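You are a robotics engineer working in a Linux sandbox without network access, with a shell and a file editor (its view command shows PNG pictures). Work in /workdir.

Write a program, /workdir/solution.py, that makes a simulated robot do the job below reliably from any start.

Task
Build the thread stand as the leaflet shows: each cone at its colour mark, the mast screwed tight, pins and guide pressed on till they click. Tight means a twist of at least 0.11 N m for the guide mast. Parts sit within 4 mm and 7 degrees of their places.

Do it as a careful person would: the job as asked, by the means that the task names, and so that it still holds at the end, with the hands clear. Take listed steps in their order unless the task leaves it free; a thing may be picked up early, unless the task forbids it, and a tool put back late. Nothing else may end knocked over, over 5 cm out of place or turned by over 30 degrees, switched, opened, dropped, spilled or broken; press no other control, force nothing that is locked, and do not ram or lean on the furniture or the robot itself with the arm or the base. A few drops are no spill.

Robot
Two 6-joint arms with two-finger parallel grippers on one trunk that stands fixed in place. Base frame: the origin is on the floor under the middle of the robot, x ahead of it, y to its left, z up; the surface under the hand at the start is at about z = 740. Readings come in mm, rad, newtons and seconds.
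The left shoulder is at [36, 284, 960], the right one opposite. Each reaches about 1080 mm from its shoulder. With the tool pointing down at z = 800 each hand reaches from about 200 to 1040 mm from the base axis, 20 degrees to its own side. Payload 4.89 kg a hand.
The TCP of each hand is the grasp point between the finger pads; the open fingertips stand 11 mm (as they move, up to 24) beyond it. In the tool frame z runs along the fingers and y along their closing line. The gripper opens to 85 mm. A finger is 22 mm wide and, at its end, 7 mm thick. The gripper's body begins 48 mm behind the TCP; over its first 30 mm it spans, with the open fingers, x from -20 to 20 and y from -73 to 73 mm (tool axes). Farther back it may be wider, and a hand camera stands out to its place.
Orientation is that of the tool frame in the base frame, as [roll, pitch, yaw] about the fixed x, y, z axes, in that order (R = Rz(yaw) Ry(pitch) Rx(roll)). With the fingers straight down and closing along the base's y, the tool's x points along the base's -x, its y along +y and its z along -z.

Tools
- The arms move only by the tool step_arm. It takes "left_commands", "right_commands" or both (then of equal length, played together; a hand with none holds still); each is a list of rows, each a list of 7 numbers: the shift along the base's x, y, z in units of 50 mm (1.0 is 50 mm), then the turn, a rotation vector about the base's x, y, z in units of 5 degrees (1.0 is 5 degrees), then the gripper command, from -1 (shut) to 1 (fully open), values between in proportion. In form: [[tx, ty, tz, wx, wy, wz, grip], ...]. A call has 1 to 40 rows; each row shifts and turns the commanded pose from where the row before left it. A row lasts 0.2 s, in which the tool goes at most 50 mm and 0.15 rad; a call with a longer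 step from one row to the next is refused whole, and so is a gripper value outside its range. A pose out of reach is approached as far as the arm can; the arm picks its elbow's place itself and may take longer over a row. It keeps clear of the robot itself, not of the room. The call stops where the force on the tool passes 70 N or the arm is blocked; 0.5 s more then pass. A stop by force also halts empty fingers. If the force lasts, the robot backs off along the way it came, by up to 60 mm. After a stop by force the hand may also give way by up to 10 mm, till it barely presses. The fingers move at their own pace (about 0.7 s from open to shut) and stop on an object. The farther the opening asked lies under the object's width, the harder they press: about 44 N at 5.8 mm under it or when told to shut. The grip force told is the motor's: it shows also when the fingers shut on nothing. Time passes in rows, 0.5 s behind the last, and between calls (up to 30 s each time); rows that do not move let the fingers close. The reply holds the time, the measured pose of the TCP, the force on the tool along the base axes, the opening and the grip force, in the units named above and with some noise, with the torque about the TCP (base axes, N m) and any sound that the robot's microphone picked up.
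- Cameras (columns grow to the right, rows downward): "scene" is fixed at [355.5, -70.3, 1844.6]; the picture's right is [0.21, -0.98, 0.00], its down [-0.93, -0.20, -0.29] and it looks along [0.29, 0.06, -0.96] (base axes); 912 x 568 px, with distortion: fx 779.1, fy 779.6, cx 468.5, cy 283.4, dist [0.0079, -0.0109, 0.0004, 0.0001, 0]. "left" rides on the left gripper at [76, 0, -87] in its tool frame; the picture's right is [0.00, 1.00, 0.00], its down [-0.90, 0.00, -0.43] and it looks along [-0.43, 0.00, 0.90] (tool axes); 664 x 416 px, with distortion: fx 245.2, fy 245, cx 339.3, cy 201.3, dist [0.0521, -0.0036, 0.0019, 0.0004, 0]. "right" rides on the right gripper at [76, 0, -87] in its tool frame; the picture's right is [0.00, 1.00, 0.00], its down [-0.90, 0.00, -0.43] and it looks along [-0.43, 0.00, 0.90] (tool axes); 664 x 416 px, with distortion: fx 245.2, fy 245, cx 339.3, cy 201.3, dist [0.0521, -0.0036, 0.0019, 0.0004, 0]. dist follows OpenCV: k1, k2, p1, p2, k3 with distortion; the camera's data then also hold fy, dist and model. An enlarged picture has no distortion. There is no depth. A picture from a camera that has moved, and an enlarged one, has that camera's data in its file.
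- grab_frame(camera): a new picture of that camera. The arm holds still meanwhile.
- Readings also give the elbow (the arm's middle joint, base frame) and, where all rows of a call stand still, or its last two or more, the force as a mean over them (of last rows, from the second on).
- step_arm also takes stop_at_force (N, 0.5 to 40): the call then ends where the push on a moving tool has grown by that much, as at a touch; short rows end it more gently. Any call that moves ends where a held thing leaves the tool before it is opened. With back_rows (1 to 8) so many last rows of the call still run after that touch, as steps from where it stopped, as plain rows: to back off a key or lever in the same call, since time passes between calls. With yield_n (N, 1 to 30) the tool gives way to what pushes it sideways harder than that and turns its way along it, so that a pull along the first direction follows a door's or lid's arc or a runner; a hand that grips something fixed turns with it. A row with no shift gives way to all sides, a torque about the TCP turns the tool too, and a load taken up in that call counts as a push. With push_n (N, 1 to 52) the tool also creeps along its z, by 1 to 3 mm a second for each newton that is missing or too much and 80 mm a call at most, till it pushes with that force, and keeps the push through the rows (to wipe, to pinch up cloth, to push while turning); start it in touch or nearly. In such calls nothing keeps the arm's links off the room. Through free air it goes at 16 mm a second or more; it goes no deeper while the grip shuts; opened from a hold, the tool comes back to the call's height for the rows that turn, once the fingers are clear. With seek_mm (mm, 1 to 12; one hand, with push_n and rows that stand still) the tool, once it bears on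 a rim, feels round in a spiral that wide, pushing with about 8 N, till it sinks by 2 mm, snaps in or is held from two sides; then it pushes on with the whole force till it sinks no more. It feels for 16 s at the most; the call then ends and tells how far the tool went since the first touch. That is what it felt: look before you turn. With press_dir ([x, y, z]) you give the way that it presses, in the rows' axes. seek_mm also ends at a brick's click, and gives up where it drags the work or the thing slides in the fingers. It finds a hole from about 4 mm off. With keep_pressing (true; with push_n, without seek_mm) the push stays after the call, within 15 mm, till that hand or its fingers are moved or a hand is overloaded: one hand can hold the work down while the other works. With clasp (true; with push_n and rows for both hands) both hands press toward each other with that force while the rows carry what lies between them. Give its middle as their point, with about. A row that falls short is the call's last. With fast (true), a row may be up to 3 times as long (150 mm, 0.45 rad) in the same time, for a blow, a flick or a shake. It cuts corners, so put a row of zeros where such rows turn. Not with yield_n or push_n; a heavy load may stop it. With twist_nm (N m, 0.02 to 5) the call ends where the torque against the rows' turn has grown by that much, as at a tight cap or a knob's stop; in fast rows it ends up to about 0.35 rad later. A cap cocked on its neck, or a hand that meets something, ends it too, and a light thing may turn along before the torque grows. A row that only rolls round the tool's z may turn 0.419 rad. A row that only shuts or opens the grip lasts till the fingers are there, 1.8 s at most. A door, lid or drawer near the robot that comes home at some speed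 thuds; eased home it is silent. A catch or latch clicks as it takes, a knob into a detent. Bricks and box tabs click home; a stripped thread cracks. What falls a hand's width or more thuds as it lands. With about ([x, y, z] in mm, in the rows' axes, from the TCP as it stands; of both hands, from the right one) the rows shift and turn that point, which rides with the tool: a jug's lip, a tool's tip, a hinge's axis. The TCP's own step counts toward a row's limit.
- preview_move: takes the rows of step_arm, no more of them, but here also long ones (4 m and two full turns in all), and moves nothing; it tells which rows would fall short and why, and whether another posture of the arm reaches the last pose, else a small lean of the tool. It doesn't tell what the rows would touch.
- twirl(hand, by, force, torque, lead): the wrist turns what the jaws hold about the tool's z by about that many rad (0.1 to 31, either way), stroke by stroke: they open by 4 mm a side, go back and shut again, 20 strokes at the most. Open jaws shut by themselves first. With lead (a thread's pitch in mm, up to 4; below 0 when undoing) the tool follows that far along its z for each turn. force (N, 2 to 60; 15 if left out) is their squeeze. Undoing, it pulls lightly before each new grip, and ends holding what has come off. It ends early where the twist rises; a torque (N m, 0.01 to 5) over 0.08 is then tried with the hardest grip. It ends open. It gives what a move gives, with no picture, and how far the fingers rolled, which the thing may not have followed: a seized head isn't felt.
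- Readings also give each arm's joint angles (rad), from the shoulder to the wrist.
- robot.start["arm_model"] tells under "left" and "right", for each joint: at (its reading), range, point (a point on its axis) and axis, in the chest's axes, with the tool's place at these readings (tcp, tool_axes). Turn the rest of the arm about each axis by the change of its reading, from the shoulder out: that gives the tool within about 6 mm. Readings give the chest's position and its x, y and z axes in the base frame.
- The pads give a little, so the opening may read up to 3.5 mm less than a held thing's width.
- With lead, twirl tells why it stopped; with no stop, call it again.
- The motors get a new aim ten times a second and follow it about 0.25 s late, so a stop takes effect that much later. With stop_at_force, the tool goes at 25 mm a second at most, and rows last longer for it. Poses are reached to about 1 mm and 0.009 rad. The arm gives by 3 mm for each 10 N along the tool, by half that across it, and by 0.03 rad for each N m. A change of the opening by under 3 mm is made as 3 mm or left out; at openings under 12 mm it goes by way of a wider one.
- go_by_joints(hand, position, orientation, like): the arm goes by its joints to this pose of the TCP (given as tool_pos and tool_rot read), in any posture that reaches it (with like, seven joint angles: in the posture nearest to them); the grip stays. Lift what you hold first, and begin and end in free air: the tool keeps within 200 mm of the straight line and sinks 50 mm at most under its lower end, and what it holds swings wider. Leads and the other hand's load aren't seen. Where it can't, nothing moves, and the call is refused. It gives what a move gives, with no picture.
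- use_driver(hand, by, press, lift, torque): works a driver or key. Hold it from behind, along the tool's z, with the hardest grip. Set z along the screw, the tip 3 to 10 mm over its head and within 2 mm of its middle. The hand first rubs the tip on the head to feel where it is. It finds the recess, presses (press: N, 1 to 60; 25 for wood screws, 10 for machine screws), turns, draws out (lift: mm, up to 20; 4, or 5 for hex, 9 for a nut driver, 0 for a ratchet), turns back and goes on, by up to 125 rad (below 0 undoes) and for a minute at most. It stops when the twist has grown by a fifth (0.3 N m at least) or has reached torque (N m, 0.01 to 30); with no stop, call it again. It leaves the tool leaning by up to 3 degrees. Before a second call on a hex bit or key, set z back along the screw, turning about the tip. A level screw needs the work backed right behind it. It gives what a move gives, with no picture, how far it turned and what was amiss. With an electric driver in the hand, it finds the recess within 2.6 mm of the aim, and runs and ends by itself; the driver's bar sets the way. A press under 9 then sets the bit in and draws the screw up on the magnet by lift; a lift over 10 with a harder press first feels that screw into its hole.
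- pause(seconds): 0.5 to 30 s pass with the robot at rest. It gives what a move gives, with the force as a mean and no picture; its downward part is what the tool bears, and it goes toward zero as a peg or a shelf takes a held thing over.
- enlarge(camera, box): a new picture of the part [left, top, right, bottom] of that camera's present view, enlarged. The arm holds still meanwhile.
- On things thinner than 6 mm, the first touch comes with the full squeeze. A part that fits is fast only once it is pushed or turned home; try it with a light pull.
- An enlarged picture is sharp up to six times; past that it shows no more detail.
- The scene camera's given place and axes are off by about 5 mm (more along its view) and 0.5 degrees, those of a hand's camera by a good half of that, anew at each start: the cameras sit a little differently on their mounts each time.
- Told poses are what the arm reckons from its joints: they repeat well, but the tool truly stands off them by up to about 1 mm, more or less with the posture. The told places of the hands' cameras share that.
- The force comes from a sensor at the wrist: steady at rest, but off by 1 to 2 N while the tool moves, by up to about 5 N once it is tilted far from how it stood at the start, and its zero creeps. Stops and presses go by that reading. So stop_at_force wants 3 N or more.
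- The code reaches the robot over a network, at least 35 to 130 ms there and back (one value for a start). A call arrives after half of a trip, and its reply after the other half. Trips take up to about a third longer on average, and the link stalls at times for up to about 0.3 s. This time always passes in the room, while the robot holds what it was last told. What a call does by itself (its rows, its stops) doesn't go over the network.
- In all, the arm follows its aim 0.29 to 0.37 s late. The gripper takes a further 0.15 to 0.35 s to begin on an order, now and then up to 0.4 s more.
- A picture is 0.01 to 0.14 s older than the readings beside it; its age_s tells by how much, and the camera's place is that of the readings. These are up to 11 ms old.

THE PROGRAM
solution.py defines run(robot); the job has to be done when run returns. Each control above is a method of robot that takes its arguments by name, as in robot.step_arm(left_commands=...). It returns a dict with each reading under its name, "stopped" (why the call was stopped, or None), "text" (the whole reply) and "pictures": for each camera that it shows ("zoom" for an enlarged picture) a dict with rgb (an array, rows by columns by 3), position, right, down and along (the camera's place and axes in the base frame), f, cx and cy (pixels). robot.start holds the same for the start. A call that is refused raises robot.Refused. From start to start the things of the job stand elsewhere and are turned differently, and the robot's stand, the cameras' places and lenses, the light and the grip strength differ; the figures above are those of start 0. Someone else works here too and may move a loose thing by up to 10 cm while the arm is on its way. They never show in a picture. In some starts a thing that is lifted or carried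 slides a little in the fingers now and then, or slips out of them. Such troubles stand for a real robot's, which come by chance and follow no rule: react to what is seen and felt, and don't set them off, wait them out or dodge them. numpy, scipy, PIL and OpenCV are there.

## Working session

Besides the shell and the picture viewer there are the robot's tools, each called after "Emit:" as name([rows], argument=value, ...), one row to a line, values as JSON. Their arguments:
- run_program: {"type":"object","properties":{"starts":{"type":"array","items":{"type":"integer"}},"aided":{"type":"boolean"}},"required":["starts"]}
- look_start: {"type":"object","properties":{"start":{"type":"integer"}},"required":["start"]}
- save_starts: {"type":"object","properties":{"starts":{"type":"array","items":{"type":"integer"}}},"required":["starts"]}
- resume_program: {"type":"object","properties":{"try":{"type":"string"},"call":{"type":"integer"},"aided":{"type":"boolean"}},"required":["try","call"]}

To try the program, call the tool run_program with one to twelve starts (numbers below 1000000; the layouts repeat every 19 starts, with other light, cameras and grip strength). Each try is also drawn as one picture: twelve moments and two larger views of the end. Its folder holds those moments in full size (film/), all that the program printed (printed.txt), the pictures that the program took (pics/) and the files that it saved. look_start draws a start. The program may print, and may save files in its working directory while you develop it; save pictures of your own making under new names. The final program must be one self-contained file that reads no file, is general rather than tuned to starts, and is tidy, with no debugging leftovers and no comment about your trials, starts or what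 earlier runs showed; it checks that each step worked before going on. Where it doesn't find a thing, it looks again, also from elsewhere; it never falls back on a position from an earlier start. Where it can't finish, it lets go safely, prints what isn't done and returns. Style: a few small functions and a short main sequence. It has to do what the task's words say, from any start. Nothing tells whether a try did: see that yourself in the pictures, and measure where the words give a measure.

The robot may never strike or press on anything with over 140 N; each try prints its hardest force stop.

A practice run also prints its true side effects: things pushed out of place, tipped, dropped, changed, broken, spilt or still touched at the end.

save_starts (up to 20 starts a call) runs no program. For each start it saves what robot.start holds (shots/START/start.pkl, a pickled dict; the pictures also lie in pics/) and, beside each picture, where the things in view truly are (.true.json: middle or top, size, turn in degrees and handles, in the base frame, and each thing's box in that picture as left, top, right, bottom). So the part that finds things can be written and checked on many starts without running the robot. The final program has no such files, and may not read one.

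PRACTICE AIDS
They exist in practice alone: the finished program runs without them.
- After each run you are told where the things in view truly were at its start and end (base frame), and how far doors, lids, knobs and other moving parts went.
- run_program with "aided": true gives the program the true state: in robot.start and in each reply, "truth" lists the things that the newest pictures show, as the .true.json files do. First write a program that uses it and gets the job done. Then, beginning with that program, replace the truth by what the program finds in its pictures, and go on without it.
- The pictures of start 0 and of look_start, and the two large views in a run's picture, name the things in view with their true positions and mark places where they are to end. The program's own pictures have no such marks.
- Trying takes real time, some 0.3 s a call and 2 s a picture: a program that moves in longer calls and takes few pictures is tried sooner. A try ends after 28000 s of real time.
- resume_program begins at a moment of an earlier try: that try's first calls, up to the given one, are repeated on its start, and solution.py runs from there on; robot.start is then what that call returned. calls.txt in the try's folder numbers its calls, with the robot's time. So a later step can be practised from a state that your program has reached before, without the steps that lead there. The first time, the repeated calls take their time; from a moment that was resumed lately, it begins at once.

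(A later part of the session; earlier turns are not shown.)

```bash
cd /workdir/dev; cat p3_job.py
```

```text
# ---------------------------------------------------------------- the bench

COUNTS = {"pin": 3, "mast": 1, "dish": 3, "pad": 3, "holder": 3, "cone": 3, "guide": 1, "rack": 1, "leaflet": 1}
SURVEY = [(-90, 350), (40, 350), (190, 350), (190, 0), (-50, 0), (-90, -350), (40, -350), (190, -350)]


def viewpoints(spot, distances, yaws, tilts):
    """Poses from which the hand's camera has the spot in the clear upper part of its picture."""
    poses = np.array([[0, 0, distance, yaw, tilt, 0] for distance in distances for yaw in yaws for tilt in tilts], float)
    poses[:, :3] = spot - rotation(poses).apply(HAND_CAMERA + poses[:, 2:3] * [-0.17, 0, 0.985])
    return poses


class Bench:
    """What is known to stand on the table, and the arms' ways among it."""

    def __init__(self, robot):
        self.arms = Arm(robot, "left"), Arm(robot, "right")
        self.plate, self.marks, self.things, self.fitted, self.mistaken = None, [], [], [], []
        self.racked = [Thing("pin", np.array(place, float)) for place in RACK_PINS] + [Thing("mast", np.array(RACK_MAST, float))]
        self.mapped, self.last_seen = False, np.array([700, 0])

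    def loose(self, kind=None, colour=""):
        racked = [Thing(part.kind, rack.at(part.place), rack.rot, shown=(30, 999))
                  for rack in self.things if rack.kind == "rack" for part in self.racked]
        return [thing for thing in self.things + racked if kind in (None, thing.kind) and colour in ("", thing.colour)]

    def correct(self, thing, seen):
        """Takes a closer sight of a thing over, for the rack too if it stands in that."""
        if thing in self.things:
            thing.place, thing.rot = seen.place, seen.rot
        else:
            self.loose("rack")[0].place += seen.place - thing.place

    def rule_out(self, thing):
        """Drops a thing that a closer look has not borne out, unless it is its rack that has been moved."""
        if thing not in self.things:
            self.survey()
        elif thing.astray:
            self.mistaken.append(thing)
        self.forget(thing)

    def forget(self, thing):
        racks = [rack for rack in self.things if rack.kind == "rack"]
        self.racked = [part for part in self.racked if all(apart(rack.at(part.place), thing.place) > 20 or thing.lying for rack in racks)]
        self.things = [other for other in self.things if other.kind != thing.kind or apart(other.place, thing.place) > 25]

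    def rest(self, arm):
        return np.array([400, arm.sign * max(350, 420 + arm.sign * self.plate.place[1] if self.plate else 0), 1100, 0, 0, 0])

    def blocks(self, arm, but=None):
        """All that this arm has to keep off while the other one rests, but for that thing and what it rests on."""
        boxes = [box for thing in self.loose() + self.fitted for box in thing.boxes
                 if not but or thing.kind == "rack" or thing.lying != but.lying or apart(thing.place, but.place) > 20]
        if self.plate:
            boxes += self.plate.boxes[bool(but and but.floor == PLATE_Z):]
        if not self.mapped:
            boxes.append([0, 0, 0, 2000, 2000, 0, 950])
        return boxes + [[*self.rest(self.arms[arm.side == "left"])[:2], 0, 0, 0, 110, 2000]]

    def resting(self, arm):
        return abs(arm.pose - self.rest(arm)).max() < 10

    def park(self, arm):
        if not self.resting(arm):
            self.travel(arm, self.rest(arm), alone=True)

    def travel(self, arm, goal, alone=False):
        """Takes the hand and its load to the goal by the best of some ways over and round what stands there."""
        if not alone:
            self.park(self.arms[arm.side == "left"])
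        blocks = self.blocks(arm)
        for _ in range(6):
            start, ways = arm.pose, []
            for height, back in [(0, 0), *product(range(880, 1121, 40), (0, 70, 140))]:
                ends = np.array([start, goal], float)
                inward = arm.base[:2] - ends[:, :2]
                ends[:, :2] += back * inward / np.linalg.norm(inward, axis=1, keepdims=True)
                ends[:, 2] = np.maximum(ends[:, 2], height)
                if height and height < min(start[2], goal[2]):
                    continue
                poses = waypoints(start, [*ends, goal], 25, 12)
                gaps = arm.room(poses, blocks, loaded=True)
                risk = (np.maximum(30 - gaps, 0) ** 2).sum() / 2
                ways.append((risk + np.linalg.norm(np.diff(poses[:, :3], axis=0), axis=1).sum(), gaps[1:].min(initial=30), ends))
                if risk < 50:
                    break
            _, gap, ends = min(ways, key=lambda way: way[0])
            log("way", ends[0] - start, goal, round(gap)) if gap < 12 else None  #DBG
            if gap < min(0, arm.room(start, blocks, loaded=True)[0] - 1):
                raise Trouble("no clear way")
            stopped = arm.follow([*ends, goal])
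            if not stopped:
                return
            if "left the tool" not in stopped:
                raise Trouble(stopped)
            self.last_seen = arm.place
            check_hold(arm)
        raise Trouble("the arm keeps stopping")

    def look_at(self, arm, spot, distances, yaws, tilts):
        """A view of the spot from the first of the viewpoints that is clear and within reach, if there is one."""
        poses = viewpoints(spot, distances, yaws, tilts)
        poses = poses[arm.room(poses, self.blocks(arm)) > 25]
        if len(poses):
            self.travel(arm, poses[0])
            return arm.look()

    def notice(self, view):
        """Brings the list of the things that stand on the table up to date with a view."""
        x, y = self.plate.place[:2]
        view.hide([thing for thing in self.things if thing.astray])
        for thing in [thing for thing in self.things if thing.kind not in ("leaflet", "pin", "mast")]:
            _, _, _, width, radius, height = max(BULK[thing.kind], key=lambda box: box[5])
            if np.mean(view.paint_at(thing.at(ring([0.6 * (width + radius)], height))) == MAT) > 0.75:
                log("gone", thing.kind, thing.place)  #DBG
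                self.things.remove(thing)
        for kind, count in COUNTS.items():
            done = [thing.colour for thing in self.fitted if thing.kind == kind]
            if kind not in PATTERNS or len(done) == count or kind == "leaflet" and self.loose(kind):
                continue
            found = find(view, kind, (x + (150 if kind == "leaflet" else -230), x + 360, y - 610, y + 610))
            found = [thing for thing in found if not on_plate(self.plate, thing.place, 8)]
            for thing in found[:1 if count == 1 else None]:
                thing.colour = colour_of(view, thing)
                if thing.score > (0.75 if count == 1 else 0.62) and not (thing.colour and thing.colour in done):
                    self.enlist(thing)

    def enlist(self, thing):
        """Lists a thing in place of what it has to be the same as, unless that has been seen there more clearly."""
        reach = 130 if COUNTS[thing.kind] == 1 or thing.colour else 30
        same = [other for other in self.things
                if (other.kind, other.colour) == (thing.kind, thing.colour) and apart(other.place, thing.place) < reach]
        log("new", thing.kind, thing.colour, thing.place, round(thing.score, 2)) if self.mapped and not any(apart(o.place, thing.place) < 20 for o in same) else None  #DBG
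        if not any(apart(other.place, thing.place) < 30 and other.score > thing.score + 0.1 for other in same):
            self.things = [other for other in self.things if other not in same] + [thing]

    def missing(self):
        kinds = [thing.kind for thing in self.loose() + self.fitted]
        return [kind for kind, count in COUNTS.items() if kinds.count(kind) < count]

    def overviews(self, spots, yaw):
        """Yields the arm and its view from high over each of the spots."""
        for dx, dy in spots:
            arm = self.arms[dy < 0]
            arm.jaws = 85
            view = self.look_at(arm, self.plate.at([dx, dy, 0]), (365, 400), [yaw], (0, 8, 16, 24))
            if view:
                yield arm, view

    def survey(self, yaw=0):
        for _, view in self.overviews(SURVEY, yaw):
            self.notice(view)
        log("survey", self.missing(), [(t.kind[0] + t.colour[:1], *np.int32(t.place[:2]).tolist()) for t in self.things])  #DBG

    def search(self, kind, yaw):
        """Looks over the table for a part that has been dropped or moved, beginning where it was last seen."""
        spots, found = sorted(SURVEY, key=lambda spot: apart(self.plate.at([*spot, 0]), self.last_seen)), []
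        for arm, view in self.overviews(spots, yaw):
            view.mark_strays(self.plate)
            view.hide(self.loose() + self.fitted + self.mistaken)
            for thing in strays(view, kind, self.plate)[:3]:
                found.append(fit_posture([arm.zoom(thing, 25)], thing))
                found[-1].colour = colour_of(view, found[-1])
                log("stray", kind, thing.middle, round(thing.score, 2), "->", found[-1].lying, found[-1].middle, round(found[-1].yaw), round(found[-1].score, 2))  #DBG
            if any(thing.score > 0.55 for thing in found):
                break
        if any(thing.score > 0.35 for thing in found):
            self.enlist(max(found, key=lambda thing: thing.score))
        else:
            self.mistaken = []

    def find_plate(self):
        for arm, spot in product(self.arms, ((700, 0), (580, 0), (820, 0), (700, 200), (700, -200))):
            view = self.look_at(arm, np.r_[spot, TABLE_Z], (400, 440), [0], (0, 10, 20))
            plates = find(view, "plate", (300, 1100, -500, 500)) if view else []
            if plates and plates[0].score > 0.7:
                self.plate = plates[0]
                return
        raise Trouble("the base plate is not to be seen")

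    def calibrate(self, arm):
        """Finds from views of the plate how the hand's camera sits, and reads the colour marks."""
        views = [self.look_at(arm, self.plate.at([-20, 0, 21]), (235, 275, 315), [yaw], range(tilt, 33, 8))
                 for yaw, tilt in ((70, 0), (0, 24), (0, -16), (-70, 0))]
        views = [view for view in views if view]
        arm.mount, yaw = calibrate(views, self.plate)
        self.plate.rot = turn(yaw)
        self.marks = [colour_at(views, self.plate.at(mark + ring([2, 4], 0))) for mark in MARKS]
        for view in views:
            self.notice(view)


# ---------------------------------------------------------------- taking and fitting a part

@dataclass
class Part:
    heights: tuple  # where above its underside the jaws may take it, the best first
    depth: float  # how far beyond the TCP that point lies
    wide: float  # the opening that goes round it
    shut: float  # the opening asked for to hold it
    width: float  # the opening read while it is held
    socket: str  # what it goes into or onto
    seat: float  # how high above the plate its underside ends


PARTS = {
    "pin": Part((76, 90), 5, 36, 0, 12, "hole", -14.5),
    "dish": Part((5,), 17, 78, 0, 58, "pin", 0),
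    "pad": Part((4.5,), 19, 72, 41, 42, "pin", 3.5),
    "holder": Part((25,), 15, 66, 0, 39, "pin", 11.5),
    "mast": Part((150, 165), 5, 40, 0, 14, "stud", 0.8),
    "cone": Part((86,), 12, 72, 0, 45, "pin", 12),
    "guide": Part((16,), 12, 50, 0, 26, "mast", 172.8),
}
SOCKET_TOPS = {"hole": 0, "stud": 8, "pin": 105, "mast": 190}
YAWS = np.arange(-195, 196, 15.0)
TILTS = (0, 8, 16, 24, 32)
TAPS = [(0, 0), (1, 0), (-1, 0), (0, 1), (0, -1), (1, 1), (-1, -1), (1, -1), (-1, 1), (2, 0), (-2, 0)]


@dataclass
class Site:
    """Where a part goes: the socket as last seen, and the part as it is to end."""
    socket: Thing
    home: Thing
    fast: bool = False  # clicked home or screwed tight

    @property
    def entry(self):
        return self.socket.at(UP * SOCKET_TOPS[self.socket.kind])

    @property
    def top(self):
        return max(self.entry[2], self.home.top)

    @property
    def release(self):
        """How low the part's underside is taken; flat rings slide the rest, as the palm would meet the pin."""
        return max(self.home.place[2], self.entry[2] - (58 if self.home.kind in ("dish", "pad") else 99))


def site_of(bench, kind, station):
    part = PARTS[kind]
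    foot = bench.plate.at(STUD if kind in ("mast", "guide") else HOLES[station])
    sockets = [thing for thing in bench.fitted if thing.kind == part.socket and apart(thing.place, foot) < 20]
    return Site((sockets + [Thing(part.socket, foot)])[0],
                Thing(kind, foot + UP * part.seat, bench.plate.rot, colour=bench.marks[station] if kind == "cone" else ""))


def grasps(thing, point, tilt, yaws):
    """The poses that have this point of the thing between the jaws, with the fingertips clear of what it rests on."""
    part = PARTS[thing.kind]
    poses = np.array([[0, 0, 0, yaw, tilt, 0] for yaw in yaws], float)
    poses[:, :3] = thing.at(point) - rotation(poses).apply(UP * part.depth)
    corner = fingertip(part.width) * np.cos(np.radians(tilt)) + 11 * np.sin(np.radians(abs(tilt)))
    poses[:, 2] = np.maximum(poses[:, 2], thing.floor + (1 if thing.lying else 2) + corner)
    return poses


def hovering(thing, poses):
    """The poses over these grasps at which the fingers are clear of the thing."""
    return raised(poses, max(90 if thing.lying else 60, thing.top + 38 - poses[..., 2].min()))


def carrying(held, place, yaws):
    """The poses with these yaws that stand the held thing upright at the place."""
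    upright = held.rot.inv()
    yaw, pitch, roll = (upright * DOWN).as_euler("ZYX", degrees=True)
    offsets = spun([-upright.apply(held.place)], np.subtract(yaws, yaw))[:, 0]
    return np.c_[place + offsets, yaws, np.tile([-pitch, roll], (len(yaws), 1))]


def peeking(held, site, yaws):
    """Poses just over the site from which the camera sees the socket past the held thing."""
    poses = carrying(held, site.entry + UP * 22, yaws)
    poses[:, :3] += spun([[BULK[held.kind][0][4] + 4, 24 * (held.kind == "guide"), 0]], yaws)[:, 0]
    return poses


def best_approach(bench, arm, held, site):
    """The merit of the best yaw for taking the held thing to the site, and that yaw."""
    yaws = YAWS
    if held.kind == "guide":
        yaws = np.array([site.home.yaw + (held.rot.inv() * DOWN).as_euler("ZYX", degrees=True)[0]])
    room = arm.room(carrying(held, np.r_[site.entry[:2], site.release], yaws), bench.blocks(arm, site.socket), PARTS[held.kind].wide)
    merits = np.where(arm.links(raised(peeking(held, site, yaws), 8))[1] & (room > 2), np.minimum(room, 20), -100) - 0.03 * abs(yaws)
    return merits.max(), yaws[merits.argmax()]


def holds(thing):
    """Yields the ways to take a thing: the point of it, the hand's tilt and yaws, and a cost."""
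    if thing.lying:
        lean, _, height = LYING[thing.kind]
        leans = (45, 35) if thing.kind == "holder" else (45, 35, 55)  # the hand's, once the thing is stood up
< truncated lines 298-388 >
...ind]
    arm.follow([raised(pose, max(0, thing.top + 30 - pose[2]))])
    arm.follow([pose], step=8, stop_at_force=8)
    seen = fit([arm.zoom(thing)], thing, [1.2, 1.2, 0, 0, 0, 0])
    log("low", arm.pose - pose, seen.place - thing.place, round(seen.score, 2))  #DBG
    if abs(arm.place - pose[:3]).max() > 3 or seen.score < 0.25:
        raise Trouble(f"the {thing.kind} is not between the jaws")
    arm.grip(part.shut)
    arm.load = seen
    arm.held.place[1] = 0
    arm.shift(UP * 30, step=10)
    arm.shift(UP * 25)
    check_hold(arm)
    bench.forget(seen)
    return arm


def measure_load(arm, height_known=False):
    """Measures where the held thing sits in the jaws, allowing for its having slid."""
    check_hold(arm)
    part, load, scale, axes = PARTS[arm.held.kind], arm.load, np.ones(3), turn(arm.pose[3])
    if load.kind == "pad":
        load.rot = load.rot * turn((load.rot.inv() * arm.rot * DOWN).as_euler("ZYX", degrees=True)[0])
        scale[1] = (part.shut + 2) / 51
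    views, spread = [arm.zoom(load, 16)], np.array([1, 0.8, 4, 0.4, 2, 2 * (load.kind == "guide")])
    seen = fit(views, load, spread, axes, part.heights[0], scale)
    slid = abs(seen.place[2] - load.place[2]) > 2 and not height_known
    first = seen  #DBG
    if load.kind in ("pin", "mast"):
        views.append(arm.zoom(seen.lower(40), 6))
    seen = fit(views, load, spread * [1, 1, 1 if slid else 0.03, 1, 1, 1], axes, part.heights[0], scale)
    log("held", *[f"{axes.inv().apply(f.place - load.place)}{axes.inv().apply((f.rot * load.rot.inv()).as_rotvec(degrees=True))} {f.score:.2f} |" for f in (first, seen)], "FAR" * bool(slid))  #DBG
    if seen.score > 0.25:
        arm.load = seen


def aim(arm, place):
    """Brings the held thing's underside to the place, as closely as the arm can be set."""
    for _ in range(3):
        miss = place - arm.load.place
        if np.hypot(*miss[:2]) < 0.6 and abs(miss[2]) < 1.5:
            return
        arm.shift(miss)


def tap(arm, site, offset):
    """Lowers the held part gently at this offset from the socket, as long as it sinks; returns whether it went in."""
    aim(arm, site.entry + turn(arm.pose[3]).apply([*offset, 3]))
    log("   aimed", turn(arm.pose[3]).inv().apply(arm.load.place - site.entry))  #DBG
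    for least in (0.8, 1.8, 2.8):
        arm.shift(UP * (site.entry[2] - 5 - arm.load.place[2]), step=1, stop_at_force=3 if arm.held.kind == "pad" else 6)
        log("tap", offset, turn(arm.pose[3]).inv().apply(arm.load.place - site.entry), arm.reading("ft_force"))  #DBG
        check_hold(arm)
        load = arm.load
        depth = site.entry[2] - load.place[2]
        if depth > (1.4 if load.kind == "mast" else 2.8):
            return True
        if depth < least:
            break
    load.place[2] = np.clip(load.place[2], site.entry[2] - 2, site.entry[2])
    arm.load = load
    arm.shift(UP * 4)
    return False


def enter(bench, arm, site):
    """Starts the held part into or onto its socket: it aims by eye, and taps round that aim if the part is stopped."""
    for count in (1, 5, len(TAPS)):
        merit, *yaws = best_approach(bench, arm, arm.held, site)
        if merit < -50:
            raise Trouble(f"the {arm.held.kind} has to be taken another way")
        bench.travel(arm, peeking(arm.held, site, yaws)[0])
        bench.last_seen = arm.place
        arm.idle_force = arm.reading("ft_force")[2]
        socket = site.socket.upper(25) if site.socket.kind in BULK else site.socket
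        socket = fit([arm.zoom(socket, 10)], socket, [2.5 if socket.kind == "pin" else 0.8] * 2 + [0] * 4)
        log("socket", socket.place - site.socket.place, round(socket.score, 2))  #DBG
        if socket.score > 0.4:
            site.socket = replace(site.socket, place=socket.place)
        measure_load(arm, height_known=count == 5)
        if arm.held.kind == "guide":
            yaws = [best_approach(bench, arm, arm.held, site)[1]]
        arm.follow([carrying(arm.held, site.entry + UP * height, yaws)[0] for height in (18, 3)])
        if any(tap(arm, site, offset) for offset in TAPS[:count]):
            return
        arm.shift(UP * 15)
    raise Trouble(f"the {arm.held.kind} does not go on")


def ease(arm):
    """Takes the push off the held thing."""
    for _ in range(5):
        if abs(arm.push) > 2.5:
            arm.shift(UP * 0.35 * arm.push, step=5)
            log("   ease", arm.push, arm.place[2])  #DBG


def is_fast(arm):
    """Whether the held thing stays where it is under a light pull."""
    height = arm.place[2]
    fast = bool(arm.shift(UP * 4, step=0.5, stop_at_force=3.5))
    log("pull", fast, arm.place[2] - height, arm.push)  #DBG
    arm.shift(UP * (height - arm.place[2]))
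    return fast


def press(arm, force):
    """Presses straight down and eases off again; returns whether something clicked."""
    arm.play(np.zeros((8, 6)), push_n=force, press_dir=[0, 0, -1])
    log("press", arm.place, arm.reply.get("heard"), arm.reading("ft_force"))  #DBG
    clicked = "snap" in str(arm.reply.get("heard"))
    ease(arm)
    return clicked


def press_top(arm, site):
    """Presses a pin or the guide home with the shut fingertips."""
    start, opening = arm.pose, arm.jaws
    arm.grip(0)
    arm.idle_force = arm.reading("ft_force")[2]
    tip = arm.rot.apply([min(start[4], 9), 0, fingertip(0)])
    aim_at = np.r_[site.home.place[:2], site.top] - tip
    arm.shift(aim_at + UP * 16 - arm.place, step=10, stop_at_force=6)
    arm.shift(UP * -22, step=2, stop_at_force=6)
    log("top", arm.place - aim_at, arm.push)  #DBG
    home = press(arm, 48) or abs(arm.place[2] - aim_at[2]) < 1.5
    log("top", arm.place - aim_at, home)  #DBG
    arm.follow([raised(arm.pose, 15), start])
    arm.grip(opening)
    if not home:
        raise Trouble(f"the {site.home.kind} does not click home")
    return arm


def slide_down(arm, site):
    """Takes a ring down its pin, ending on the hole's axis even if the pin leans."""
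    if arm.held.kind == "pad":
        arm.grip(44.2)
    goal = np.r_[site.home.place[:2], site.release]
    for _ in range(3):
        if arm.load.place[2] > goal[2] + 1.5:
            stopped = arm.shift(goal - arm.load.place, step=5, stop_at_force=7)
            log("slid", arm.load.place - goal, arm.reading("ft_force"), arm.reading("opening"), (stopped or "")[:20])  #DBG


def catch_thread(arm):
    for _ in range(4):
        about = (arm.load.place - arm.place).tolist()
        arm.play([[0, 0, 0, 0, 0, -7.5]] * 8, push_n=6, press_dir=[0, 0, -1], about=about)
        log("catch", arm.load.place, arm.push)  #DBG
        ease(arm)
        if is_fast(arm):
            return
    raise Trouble("the mast does not catch its thread")


def let_go(arm, top):
    """Opens the jaws and raises the fingers over the height top."""
    arm.grip(PARTS[arm.held.kind].wide)
    arm.held = None
    arm.shift(UP * max(10, top + 42 - arm.place[2]), step=25)


def tighten(bench, site):
    """Takes the mast from straight above and turns it till it resists with well over the twist asked for."""
    mast = replace(site.home, place=site.home.place + UP * 4)
    poses = {arm: grasps(mast, UP * 154, 0, [0])[0] for arm in bench.arms}
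    arm = min(bench.arms, key=lambda arm: apart(arm.base, mast.place) + 500 * (not arm.links(poses[arm][None])[1][0]) + 100 * (arm.place[0] < 450))
    arm.jaws = 40
    bench.travel(arm, grasps(mast, UP * 154, 16, [0])[0] + [0, 0, 70, 0, 0, 0])
    seen = fit([arm.zoom(mast)], mast, [0.3, 0.3, 1.5, 0.5, 0.5, 0])
    log("mast", arm.side, seen.place - mast.place, seen.rot.as_rotvec(degrees=True), round(seen.score, 2))  #DBG
    arm.follow([grasps(seen, UP * 154, 16, [0])[0], grasps(seen, UP * 154, 0, [0])[0]], step=10)
    tight = 0
    for _ in range(8):
        arm.reply = arm.robot.twirl(hand=arm.side, by=10, force=30, torque=0.16, lead=1.25)
        log("twirl", arm.pose, arm.reply["stopped"], arm.reply.get("fingers rolled"), arm.reading("wrist_torque"))  #DBG
        tight = tight + 1 if "twist" in (arm.reply["stopped"] or "") else 0
        if tight == 2:
            break
    arm.grip(40)
    arm.follow([grasps(seen, UP * 154, 0, [0])[0], raised(grasps(seen, UP * 154, 16, [0])[0], 70)], step=25)
    if tight < 2:
        raise Trouble("the mast does not come tight")
    return arm


def visit(bench, site, yaw):
    """Brings an empty hand over the site, with about this yaw, and returns its arm."""
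    poses = np.array([[*site.home.place[:2], site.top + 45, yaw + off, tilt, 0]
                      for off in (0, -30, 30, -60, 60) for tilt in TILTS[1:]])
    for arm in sorted(bench.arms, key=bench.resting):
        clear = poses[arm.room(poses, bench.blocks(arm), 70) > 10]
        if len(clear):
            arm.jaws = 70
            bench.travel(arm, clear[0])
            return arm
    raise Trouble(f"no arm gets over the {site.home.kind}")


def sight(arm, site):
    """The part as the hand's camera sees it at or near its home, or None if it does not show there."""
    home, kind = site.home, site.home.kind
    home, lean = (home.upper(80), 1.2) if kind == "pin" else (home, 0)
    rise = 5 if kind in ("pin", "mast", "guide") and not site.fast else 1.5
    seen = fit([arm.zoom(home, 14)], home, [1.5, 1.5, rise, lean, lean, 2 * (kind == "guide")])
    points, colours = {"pad": (ring([12, 20], 8), FELT), "holder": (ring([14, 17], 2), GREY),
                       "cone": (ring([17], 99), COLOURS.get(home.colour))}.get(kind, (None, None))
    share = np.mean(arm.look().paint_at(seen.at(points)) & colours > 0) if colours else 1
    log("CONFIRM", kind, seen.place - site.home.place, (seen.rot * site.home.rot.inv()).as_rotvec(degrees=True), round(seen.score, 2), round(share, 2))  #DBG
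    return seen if seen.score > (0.27 if colours else 0.37) and share > 0.45 else None


def put_on(bench, arm, site):
    """Takes the held part to its site and leaves it there. If it leaves the jaws sooner, it may be there too."""
    try:
        enter(bench, arm, site)
        if site.home.kind in ("pin", "guide"):
            site.fast = press(arm, _L.get("press", 32))
        elif site.home.kind == "mast":
            catch_thread(arm)
        else:
            slide_down(arm, site)
        let_go(arm, site.top)
    finally:
        if not arm.held:
            bench.fitted.append(site.home)


def secure(bench, arm, site):
    """Makes the part fast if it is on its socket, and checks how it sits."""
    kind, seen = site.home.kind, sight(arm, site)
    if not seen:
        arm = visit(bench, site, -40 if arm.pose[3] > 0 else 40)
        seen = sight(arm, site)
    if not seen:
        bench.fitted.remove(site.home)
        site.fast = False
        raise Trouble(f"the {kind} is not at its place")
    if kind in ("pin", "mast", "guide") and not site.fast:
        arm = tighten(bench, site) if kind == "mast" else press_top(arm, site)
        site.fast = True
        seen = sight(arm, site)
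    if not seen or abs(seen.middle - site.home.middle).max() > 3.8 or (seen.rot * site.home.rot.inv()).magnitude() > 0.12:
        raise Trouble(f"the {kind} does not sit right")


def set_down(bench, arm):
    """Stands the held thing on a free spot of the table or, if it is not held for that, lays it handily there."""
    arm.shift(UP * np.clip(900 - arm.load.place[2], 0, 120), step=10, stop_at_force=15)
    load, middle = arm.load, bench.plate.place
    poses = [carrying(arm.held, middle, [0])] if arm.held.rot.apply(UP)[2] < -0.5 else []
    if not poses:
        rest = laid(load, middle, 110 * arm.sign)
        held, yaw = replace(arm.held, rot=arm.held.rot * rest.rot.inv()), wrapped(arm.pose[3] + rest.yaw - load.yaw)
        poses = [carrying(held, rest.place, [yaw]), grasps(rest, *next(holds(rest))[:2], [rest.yaw])]
    shifts = np.pad(grid(range(-170, 151, 32), range(-512, 513, 32), [0]), ((0, 0), (0, 3)))
    room = [arm.room(pose + shifts, bench.blocks(arm), PARTS[load.kind].wide, pose is poses[0]) for pose in poses]
    merits = 10 * np.minimum(np.min(room, 0), 35) - np.linalg.norm(middle + shifts[:, :3] - load.middle, axis=1)
    bench.travel(arm, raised(poses[0][0] + shifts[merits.argmax()], 25))
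    put_down(bench, arm, 35)


def put_down(bench, arm, depth):
    """Lowers the held thing till it touches, and leaves it there."""
    arm.idle_force = arm.reading("ft_force")[2]
    arm.shift(UP * -depth, step=2, stop_at_force=4)
    ease(arm)
    load = arm.load
    log("set", load.kind, load.place, load.rot.apply(UP), arm.pose)  #DBG
    let_go(arm, load.top)
    spot = np.r_[load.middle[:2], TABLE_Z]
    bench.things.append(laid(load, spot, load.yaw) if load.lying else replace(load, place=spot, rot=turn(load.yaw)))
    bench.last_seen = spot


def clear_hands(bench, opening):
    """Empties the hands and raises them."""
    for arm in bench.arms:
        if arm.held:
            set_down(bench, arm)
        elif arm.place[2] < 940:
            arm.grip(max(arm.jaws, opening))
            arm.shift(UP * (950 - arm.place[2]), step=25)


def install(bench, site):
    """Fits one part. After a mishap it goes on from what it then finds."""
    last = None
    for attempt in range(10):
        try:
            if attempt:
                clear_hands(bench, PARTS[site.home.kind].wide)
            if site.home in bench.fitted:
                arm = visit(bench, site, 30 * (attempt % 3 - 1))
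            else:
                arm = pick(bench, site)
                if arm.load.lying:
                    continue
                put_on(bench, arm, site)
            return secure(bench, arm, site)
        except Trouble as trouble:
            log("TROUBLE", trouble)  #DBG
            last = trouble
    raise last or Trouble(f"the {site.home.kind} cannot be stood up")


def retire(bench):
    """Lets go of what a hand still holds, and takes the arms back."""
    for arm in bench.arms:
        with suppress(Trouble):
            if arm.held:
                set_down(bench, arm)
        if arm.held:
            put_down(bench, arm, min(arm.load.place[2] - TABLE_Z + 5, 78))
        with suppress(Trouble):
            bench.park(arm)


STEPS = [*product(["pin", "dish", "pad", "holder"], range(3)), ("mast", 1), *product(["cone"], range(3)), ("guide", 1)]


def prepare(bench):
    bench.find_plate()
    for yaw in (0, 35, -35):
        if bench.missing():
            bench.survey(yaw)
    bench.mapped = True
    for arm in bench.arms[::-1]:
        bench.calibrate(arm)
    log("marks", bench.marks, bench.plate.place)  #DBG


def run(robot):
    bench, steps = Bench(robot), list(STEPS)
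    log_start(bench)  #DBG
    try:
        prepare(bench)
        while steps:
            log("==", steps[0])  #DBG
            install(bench, site_of(bench, *steps[0]))
            steps.pop(0)
    except (Trouble, robot.Refused) as trouble:
        print(f"Stopped: {trouble}. Not done: " + ", ".join(kind for kind, _ in steps))
    retire(bench)
    log_end()  #DBG
```

```bash
cd /workdir/dev; sed -n 290,392p p3_job.py; cat p2_move.py p0_log.py x3.py build.py
```

```text
    return merits.max(), yaws[merits.argmax()]


def holds(thing):
    """Yields the ways to take a thing: the point of it, the hand's tilt and yaws, and a cost."""
    if thing.lying:
        lean, _, height = LYING[thing.kind]
        leans = (45, 35) if thing.kind == "holder" else (45, 35, 55)  # the hand's, once the thing is stood up
        for then, aside in product(leans if thing.floor == TABLE_Z else (), (0, -8, 8)):
            yield [0, aside, height], then - lean, thing.yaw + np.array([-360, 0, 360]), 0.3 * abs(then - 45) + abs(aside)
        for aside, off, tilt in product((0, -10, 10, -21, 21), (0, -0.2, 0.2), (0, 16)):
            yield ([0, aside, height + off * thing.length], tilt, thing.yaw + np.arange(-360, 361, 180),
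                   25 + 30 * abs(off) + 0.08 * aside ** 2)
        return
    heights, swings = PARTS[thing.kind].heights, np.add.outer([-360, 0, 360], [-20, -10, 0, 10, 20]).ravel()
    yaws = thing.yaw + swings if thing.kind == "guide" else YAWS
    for height, tilt in product(heights, TILTS):
        yield UP * height, tilt, yaws, 0.25 * tilt + 0.3 * (height - heights[0])


def best_grasp(bench, thing, site):
    """The arm, pose and point of the thing that take it with the most room, both here and at its site."""
    options = []
    for arm, (point, tilt, yaws, cost) in product(bench.arms, holds(thing)):
        cost += 3 * bench.resting(arm)
        if options and 40 - cost < max(option[0] for option in options):
            continue
        poses = grasps(thing, point, tilt, yaws)
        room = arm.room(poses, bench.blocks(arm, thing), PARTS[thing.kind].wide)
        merits = np.where(arm.links(raised(hovering(thing, poses), 4))[1] & (room > 2), np.minimum(room, 20), -200)
        merits -= 0.015 * abs(yaws) + 0.015 * abs(yaws - arm.pose[3])
        merits -= 0.2 * abs(wrapped(yaws - thing.yaw)) * (thing.kind == "guide")
        for best in np.argsort(-merits)[:5 if thing.kind == "guide" else 1]:
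            to_tool = rotation(poses[best]).inv()
            held = Thing(thing.kind, to_tool.apply(thing.place - poses[best, :3]), to_tool * thing.rot)
            onward = 20 if thing.lying else best_approach(bench, arm, held, site)[0]
            options.append((merits[best] + onward - cost, arm, poses[best], point))
    merit, *choice = max(options, key=lambda option: option[0])
    log("grasp", thing.kind, choice[0].side, choice[1], round(merit))  #DBG
    if merit < -150:
        raise Trouble(f"no arm can get at the {thing.kind}")
    return choice


def check_hold(arm):
    if abs(arm.reading("opening") - PARTS[arm.held.kind].width) > 5 or arm.reading("grip_force") < 1:
        kind, arm.held = arm.held.kind, None
        raise Trouble(f"the {kind} is not in the jaws")


def inspect(arm, thing):
    """The thing as a close look shows it; one that lies is also looked at at both ends, to tell them apart."""
    views = [arm.zoom(thing, 18)]
    if not thing.lying:
        return fit(views, thing, [5, 5, 0, 0, 0, 2.5 * (thing.kind == "guide")])
    seen = fit_posture(views, thing)
    return fit_posture(views + [arm.zoom(end, 10) for end in (seen.lower(12), seen.upper(12))], seen)


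def choose(bench, site, near):
    """The loose part to take next: one that has gone astray, else the next in the rack, else a plain one near by."""
    things = bench.loose(site.home.kind, site.home.colour)
    return min(things, default=None, key=lambda thing: (
        not thing.astray, thing not in bench.things, thing in bench.things and apart(thing.place, near) - 300 * thing.score))


def come_over(bench, site):
    """Brings a hand over a part for the site, going after it if it has been moved; returns arm, grasp and part."""
    kind, near = site.home.kind, bench.plate.place
    for yaw in (0, 35, -35, 0, 35, -35):
        if kind in bench.missing() or not choose(bench, site, near):
            bench.search(kind, yaw)
        thing = choose(bench, site, near)
        if not thing:
            continue
        arm, pose, point = best_grasp(bench, thing, site)
        arm.jaws = PARTS[kind].wide
        bench.travel(arm, hovering(thing, pose))
        bench.notice(arm.look())
        bench.last_seen, near, heading = thing.middle, thing.place, thing.yaw
        for thing in [other for other in bench.loose(kind, site.home.colour) if apart(other.place, near) < 15][:1]:
            seen = inspect(arm, thing)
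            swing = wrapped(seen.yaw - heading) * (kind == "guide" or seen.lying)
            log("seen", seen.place, seen.place - near, round(swing, 1), round(seen.score, 2))  #DBG
            if seen.score < 0.3:
                bench.rule_out(thing)
                continue
            same = seen.lying == thing.lying and apart(seen.place, near) < 7 and abs(swing) < 15
            bench.correct(thing, seen)
            pose = grasps(seen, point, pose[4], [pose[3] + swing])[0]
            if same and arm.room(pose, bench.blocks(arm, seen))[0] > 1:
                return arm, pose, seen
    raise Trouble(f"no {site.home.colour} {kind} is to be found")


def pick(bench, site):
    """Takes a part for the site and lifts it; returns the arm that holds it."""
    arm, pose, thing = come_over(bench, site)
    part = PARTS[thing.kind]
    arm.follow([raised(pose, max(0, thing.top + 30 - pose[2]))])
    arm.follow([pose], step=8, stop_at_force=8)
    seen = fit([arm.zoom(thing)], thing, [1.2, 1.2, 0, 0, 0, 0])
    log("low", arm.pose - pose, seen.place - thing.place, round(seen.score, 2))  #DBG


# ---------------------------------------------------------------- moving

DOWN = Rotation.from_euler("y", 180, degrees=True)
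HAND_CAMERA = np.array([76, 0, -87])


def rotation(poses):
    return Rotation.from_euler("ZYX", np.asarray(poses)[..., 3:] * [1, -1, 1], degrees=True) * DOWN


def raised(poses, height):
    return np.asarray(poses, float) + [0, 0, height, 0, 0, 0]


def waypoints(start, corners, step, swing):
    """The poses along straight legs, at most step mm and swing degrees apart; each corner comes twice."""
    poses = [start]
    for corner in corners:
        change = corner - poses[-1]
        if abs(change).max() > 1e-6:
            count = int(np.ceil(max(np.linalg.norm(change[:3]) / step, abs(change[3:]).sum() / swing)))
            poses += list(np.linspace(poses[-1], corner, count + 1)[len(poses) == 1:])
    return np.array(poses)


def hand_balls(opening):
    """Balls (x, y, z, radius) that fill the hand, in the tool's axes."""
    tip, half = fingertip(opening), opening / 2
    groups = [(grid([-6, 6], [-half - 4, half + 4], [tip - 6, tip - 18, tip - 30]), 6.5),
              (grid([0], [-half - 16, half + 16], [tip - 50]), 16), (grid([0], [-half - 10, -20, 20, half + 10], [-68]), 21),
              (grid([0], [-22, 22], [-92]), 23), (grid([0], [0], [-132, -180]), 41), (grid([81], [0], [-99]), 22),
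              (grid([48], [0], [-115]), 17), (grid([-42], [-12, 12], [-95, -112]), 16)]
    return np.array([[*point, radius] for points, radius in groups for point in points])


def clearance(centres, radii, blocks):
    """For each row of balls, the least gap to the blocks and (fingers aside) to the table."""
    x, y, yaw, length, width, radius, top = np.float32(blocks).T
    cos, sin = np.cos(np.radians(yaw)), np.sin(np.radians(yaw))
    dx, dy, above = (np.float32(centres[..., i, None]) - middle for i, middle in enumerate((x, y, top)))
    beside = np.hypot(np.maximum(abs(dx * cos + dy * sin) - length, 0),
                      np.maximum(abs(dy * cos - dx * sin) - width, 0)) - radius
    gaps = np.where((beside > 0) & (above > 0), np.hypot(beside, above), np.maximum(beside, above)).min(-1)
    return (np.where(radii > 10, np.minimum(gaps, centres[..., 2] - TABLE_Z), gaps) - radii).min(-1)


class Arm:
    """One arm with its hand and camera. held is the thing in its jaws, in the tool's axes."""

    def __init__(self, robot, side):
        self.robot, self.side, self.sign = robot, side, 1 if side == "left" else -1
        self.reply, self.mount, self.held = robot.start, np.zeros(9), None
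        self.base = np.add(robot.start["chest position"], robot.start["arm_model"][side]["point"][0])
        self.jaws, self.idle_force = 85.0, 0.0

    def reading(self, name):
        return np.array(self.reply[f"{self.side}_{name}"])

    @property
    def rot(self):
        return Rotation.from_euler("xyz", self.reading("tool_rot"))

    @property
    def place(self):
        return self.reading("tool_pos") + self.mount[6:]

    @property
    def pose(self):
        yaw, pitch, roll = (self.rot * DOWN).as_euler("ZYX", degrees=True)
        joints = np.degrees(self.reading("joint angles"))
        wound = self.sign * (joints[6] - joints[0])
        return np.r_[self.place, wound + wrapped(yaw - wound), -pitch, roll]

    @property
    def push(self):
        """How hard the hand presses down, in newtons."""
        return self.reading("ft_force")[2] - self.idle_force

    @property
    def load(self):
        """The held thing in the base frame."""
        return replace(self.held, place=self.place + self.rot.apply(self.held.place), rot=self.rot * self.held.rot)

    @load.setter
    def load(self, thing):
        self.held = Thing(thing.kind, self.rot.inv().apply(thing.place - self.place), self.rot.inv() * thing.rot,
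                          colour=thing.colour)

    def links(self, poses):
        """Points along the wrist and the forearm at these poses, and whether each pose is within reach."""
        along = rotation(poses).apply(UP)
        wrist = poses[:, :3] - 242 * along
        away = (wrist - self.base)[:, :2] @ [1, 1j]
        pan = np.angle(away) + self.sign * np.arcsin(134 / np.maximum(abs(away), 134))
        out = np.c_[np.cos(pan), np.sin(pan), 0 * pan]
        across = np.cross(UP, out)
        onward = np.cross(along, across)
        knee = wrist - 100 * onward / np.linalg.norm(onward, axis=1, keepdims=True)
        forearm = knee + self.sign * 134 * across
        stretch = ((forearm - self.base) * out).sum(1) + 1j * (forearm - self.base)[:, 2]
        rise = np.angle(stretch) + np.arccos(np.clip((425 ** 2 + abs(stretch) ** 2 - 392 ** 2) / (850 * abs(stretch)), -1, 1))
        elbow = self.base + 425 * (np.cos(rise)[:, None] * out + np.sin(rise)[:, None] * UP)
        reached = (abs(stretch) < 809) & (abs(stretch) > 230) & (abs(poses[:, 3] - np.degrees(pan)) < 167)
        points = [wrist, knee, (knee + forearm) / 2, *np.linspace(forearm, elbow, 5)]
        return np.stack(points, 1), reached

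    def room(self, poses, blocks, opening=None, loaded=False):
        """The least gap between the arm (with its load, if loaded) and the blocks at each pose; -100 out of reach."""
        poses = np.atleast_2d(poses)
        balls = hand_balls(self.jaws if opening is None else opening)
        if loaded and self.held:
            skin = [[x + dx * (length + radius), y + dy * (width + radius), z]
                    for x, y, length, width, radius, height in BULK[self.held.kind]
                    for dx, dy in ((1, 0), (-1, 0), (0, 1), (0, -1), (0, 0.5), (0, -0.5)) for z in (0, height / 2, height)]
            balls = np.r_[balls, np.c_[self.held.at(skin), np.full(len(skin), 2)]]
        links, reached = self.links(poses)
        hand = poses[:, None, :3] + balls[:, :3] @ rotation(poses).as_matrix().transpose(0, 2, 1)
        gaps = np.full(len(poses), -100.0)
        gaps[reached] = clearance(np.hstack([hand, links])[reached], np.r_[balls[:, 3], [54] * links.shape[1]], blocks)
        return gaps

    def play(self, steps, **options):
        """Runs steps (shift in mm, turn in degrees) and returns how many were left when the call stopped, and why."""
        rows = [[*(step[:3] / 50), *(step[3:] / 5), self.jaws / 42.5 - 1] for step in np.array(steps, float)]
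        if drop_hook(self, rows, options): return self.reply["stopped"]  #DBG
        self.reply = self.robot.step_arm(**{self.side + "_commands": np.array(rows).tolist()}, **options)
        log_reply(self, steps, options)  #DBG
        return self.reply["stopped"]

    def follow(self, corners, step=45, **options):
        """Goes through these poses; returns why it stopped short, if it did."""
        poses = waypoints(self.pose, corners, step, 8)
        turns = rotation(poses)
        steps = np.c_[np.diff(poses[:, :3], axis=0), (turns[1:] * turns[:-1].inv()).as_rotvec(degrees=True)] \
            if len(poses) > 1 else []
        for first in range(0, len(steps), 40):
            if self.play(steps[first:first + 40], **options):
                return self.reply["stopped"]

    def shift(self, by, step=45, **options):
        count = max(1, int(np.ceil(np.linalg.norm(by) / step)))
        return self.play([[*(np.array(by) / count), 0, 0, 0]] * count, **options)

    def grip(self, opening):
        self.jaws = opening
        self.play(np.zeros((3, 6)))

    def view(self, picture):
        return View(picture, self.place, self.rot, float(self.reading("opening")), self.mount)

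    def look(self):
        return self.view(self.robot.grab_frame(camera=self.side)["pictures"][self.side])

    def zoom(self, thing, margin=8):
        """An enlarged view of the thing's outline and a margin (mm) round it."""
        start = self.robot.start
        then = Rotation.from_euler("xyz", start[self.side + "_tool_rot"])
        lens = View(start["pictures"][self.side], None, None, None, self.mount * ([1] * 6 + [0] * 3))
        points = around(thing.at(outline(thing, self.place + self.rot.apply(HAND_CAMERA))[0]), margin)
        pixels = lens.pixels(start[self.side + "_tool_pos"] + (then * self.rot.inv()).apply(points - self.place))
        low, high = np.clip([pixels.min(0), pixels.max(0)], 0, lens.size)
        size = lens.size * np.clip(((high - low) / lens.size).max(), 1 / 6, 1)
        corner = np.clip((low + high - size) / 2, 0, lens.size - size)
        reply = self.robot.enlarge(camera=self.side, box=np.int32(np.r_[corner, corner + size]).tolist())
        log_truth(reply, thing) if thing.shown[1] > 900 else None  #DBG
        return self.view(reply["pictures"]["zoom"])


# DBG-BEGIN
import time as _time
np.set_printoptions(suppress=True, precision=1, linewidth=200, floatmode="fixed")
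_L = {"f": None, "bench": None, "notes": []}
def _fmt(a):
    import re
    return re.sub(r"np\.float\d\d|array|, dtype=\w+", "", " ".join(str(x) for x in a)).replace("  ", " ").replace("[ ", "[")
def log_start(bench):
    _L["f"] = open("log.txt", "w"); _L["bench"] = bench
def log(*a):
    t = max(arm.reply["time_s"] for arm in _L["bench"].arms) if _L["bench"] else 0
    line = f"{t:6.1f} " + _fmt(a)
    if _L["f"]: _L["f"].write(line + "\n"); _L["f"].flush()
    else: print(line)
    if isinstance(a[0], str) and a[0] == "TROUBLE": _L["notes"].append(line)
def log_reply(arm, steps, options):
    r = arm.reply
    if r.get("heard") or (r["stopped"] and "stop_at_force" not in options):
        log("   reply", arm.side, r.get("heard"), r["stopped"], arm.pose, arm.reading("ft_force"), arm.reading("opening"), arm.reading("grip_force"))
_NAMES = {"pin": "spool pin", "dish": "spool dish", "pad": "felt pad", "holder": "cone holder", "cone": "thread cone", "mast": "guide mast", "guide": "thread guide"}
def log_truth(reply, thing):
    import os
    c = [t for t in reply.get("truth") or [] if _NAMES.get(thing.kind, "?") in t["name"]]
    if c:
        mid = thing.middle
        t = min(c, key=lambda t: np.linalg.norm(t["centre"] - mid))
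        log("   truth", thing.kind, t["centre"] - mid + _L["bench"].arms[0].mount[6:], "tilt", t["tilt"], "yaw", t["yaw"])
def log_fit(views, thing, fitted, scale):
    import pickle
    if thing.kind == "mark" or "fy" in views[0].picture: return
    _L["n"] = n = _L.get("n", 0) + 1
    _L.setdefault("fits", []).append(dict(n=n, t=max(arm.reply["time_s"] for arm in _L["bench"].arms), scale=scale,
        views=[(v.picture["position"], v.picture["f"], v.picture["cx"], v.picture["cy"], v.place, v.axes, v.tool_place, v.tool_rot.as_quat(), v.opening) for v in views],
        things=[(t.kind, t.place.copy(), t.rot.as_quat(), t.score, t.shown) for t in (thing, fitted)]))
    pickle.dump(_L["fits"], open("fits.pkl", "wb"))
def drop_hook(arm, rows, options):
    """practice only: opens the jaws part way along a carry"""
    d = _L.get("drop")
    while d and sum(t.kind == d[0][0] for t in _L["bench"].fitted) >= COUNTS[d[0][0]]: d.pop(0)
    if not d or not arm.held or options or len(rows) < 5 or np.abs(np.array(rows)[:, :2]).sum() < 1.5 or arm.held.kind != d[0][0]: return None
    if sum(t.kind == d[0][0] for t in _L["bench"].fitted) < d[0][2]: return None
    k = max(1, min(len(rows) - 1, int(len(rows) * d.pop(0)[1])))
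    g = (PARTS[arm.held.kind].width + 14) / 42.5 - 1
    rows = [r[:6] + [r[6] if i < k - 1 else g] for i, r in enumerate(rows[:k + 3])]
    arm.reply = arm.robot.step_arm(**{arm.side + "_commands": np.array(rows).tolist()})
    log("DROPPED", arm.held.kind, arm.load.place, arm.reply.get("heard"))
    arm.reply["stopped"] = "left the tool"
    return True
def log_end():
    log("END cpu", round(_time.process_time()))
    print("\n".join(_L["notes"][:8]))
# DBG-END
_run = run
def run(robot):
    rg = np.random.default_rng(int(abs(robot.start["left_tool_pos"][0]) * 10))
    odds = dict(pin=.6, dish=.35, pad=.3, holder=.6, mast=.6, cone=.7, guide=.5)
    _L["drop"] = [(k, rg.uniform(0.2, 0.95), int(rg.integers(COUNTS[k]))) for k, p in odds.items() if rg.random() < p]
    if rg.random() < .35: _L["press"] = 10
    print([d[0] for d in _L["drop"]], _L.get("press"))
    _run(robot)
import sys,re
s=''.join(open(f'/workdir/dev/{p}.py').read() for p in ('p1_see','p0_log','p2_move','p3_job'))
if 'final' in sys.argv:
    s=re.sub(r'\n\n# DBG-BEGIN.*?# DBG-END\n','',s,flags=re.S); s=''.join(l for l in s.splitlines(True) if '#DBG' not in l)
for a in sys.argv[1:]:
    if a.endswith('.py'): s+='\n\n'+open(a).read()
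open('/workdir/solution.py','w').write(s)
```

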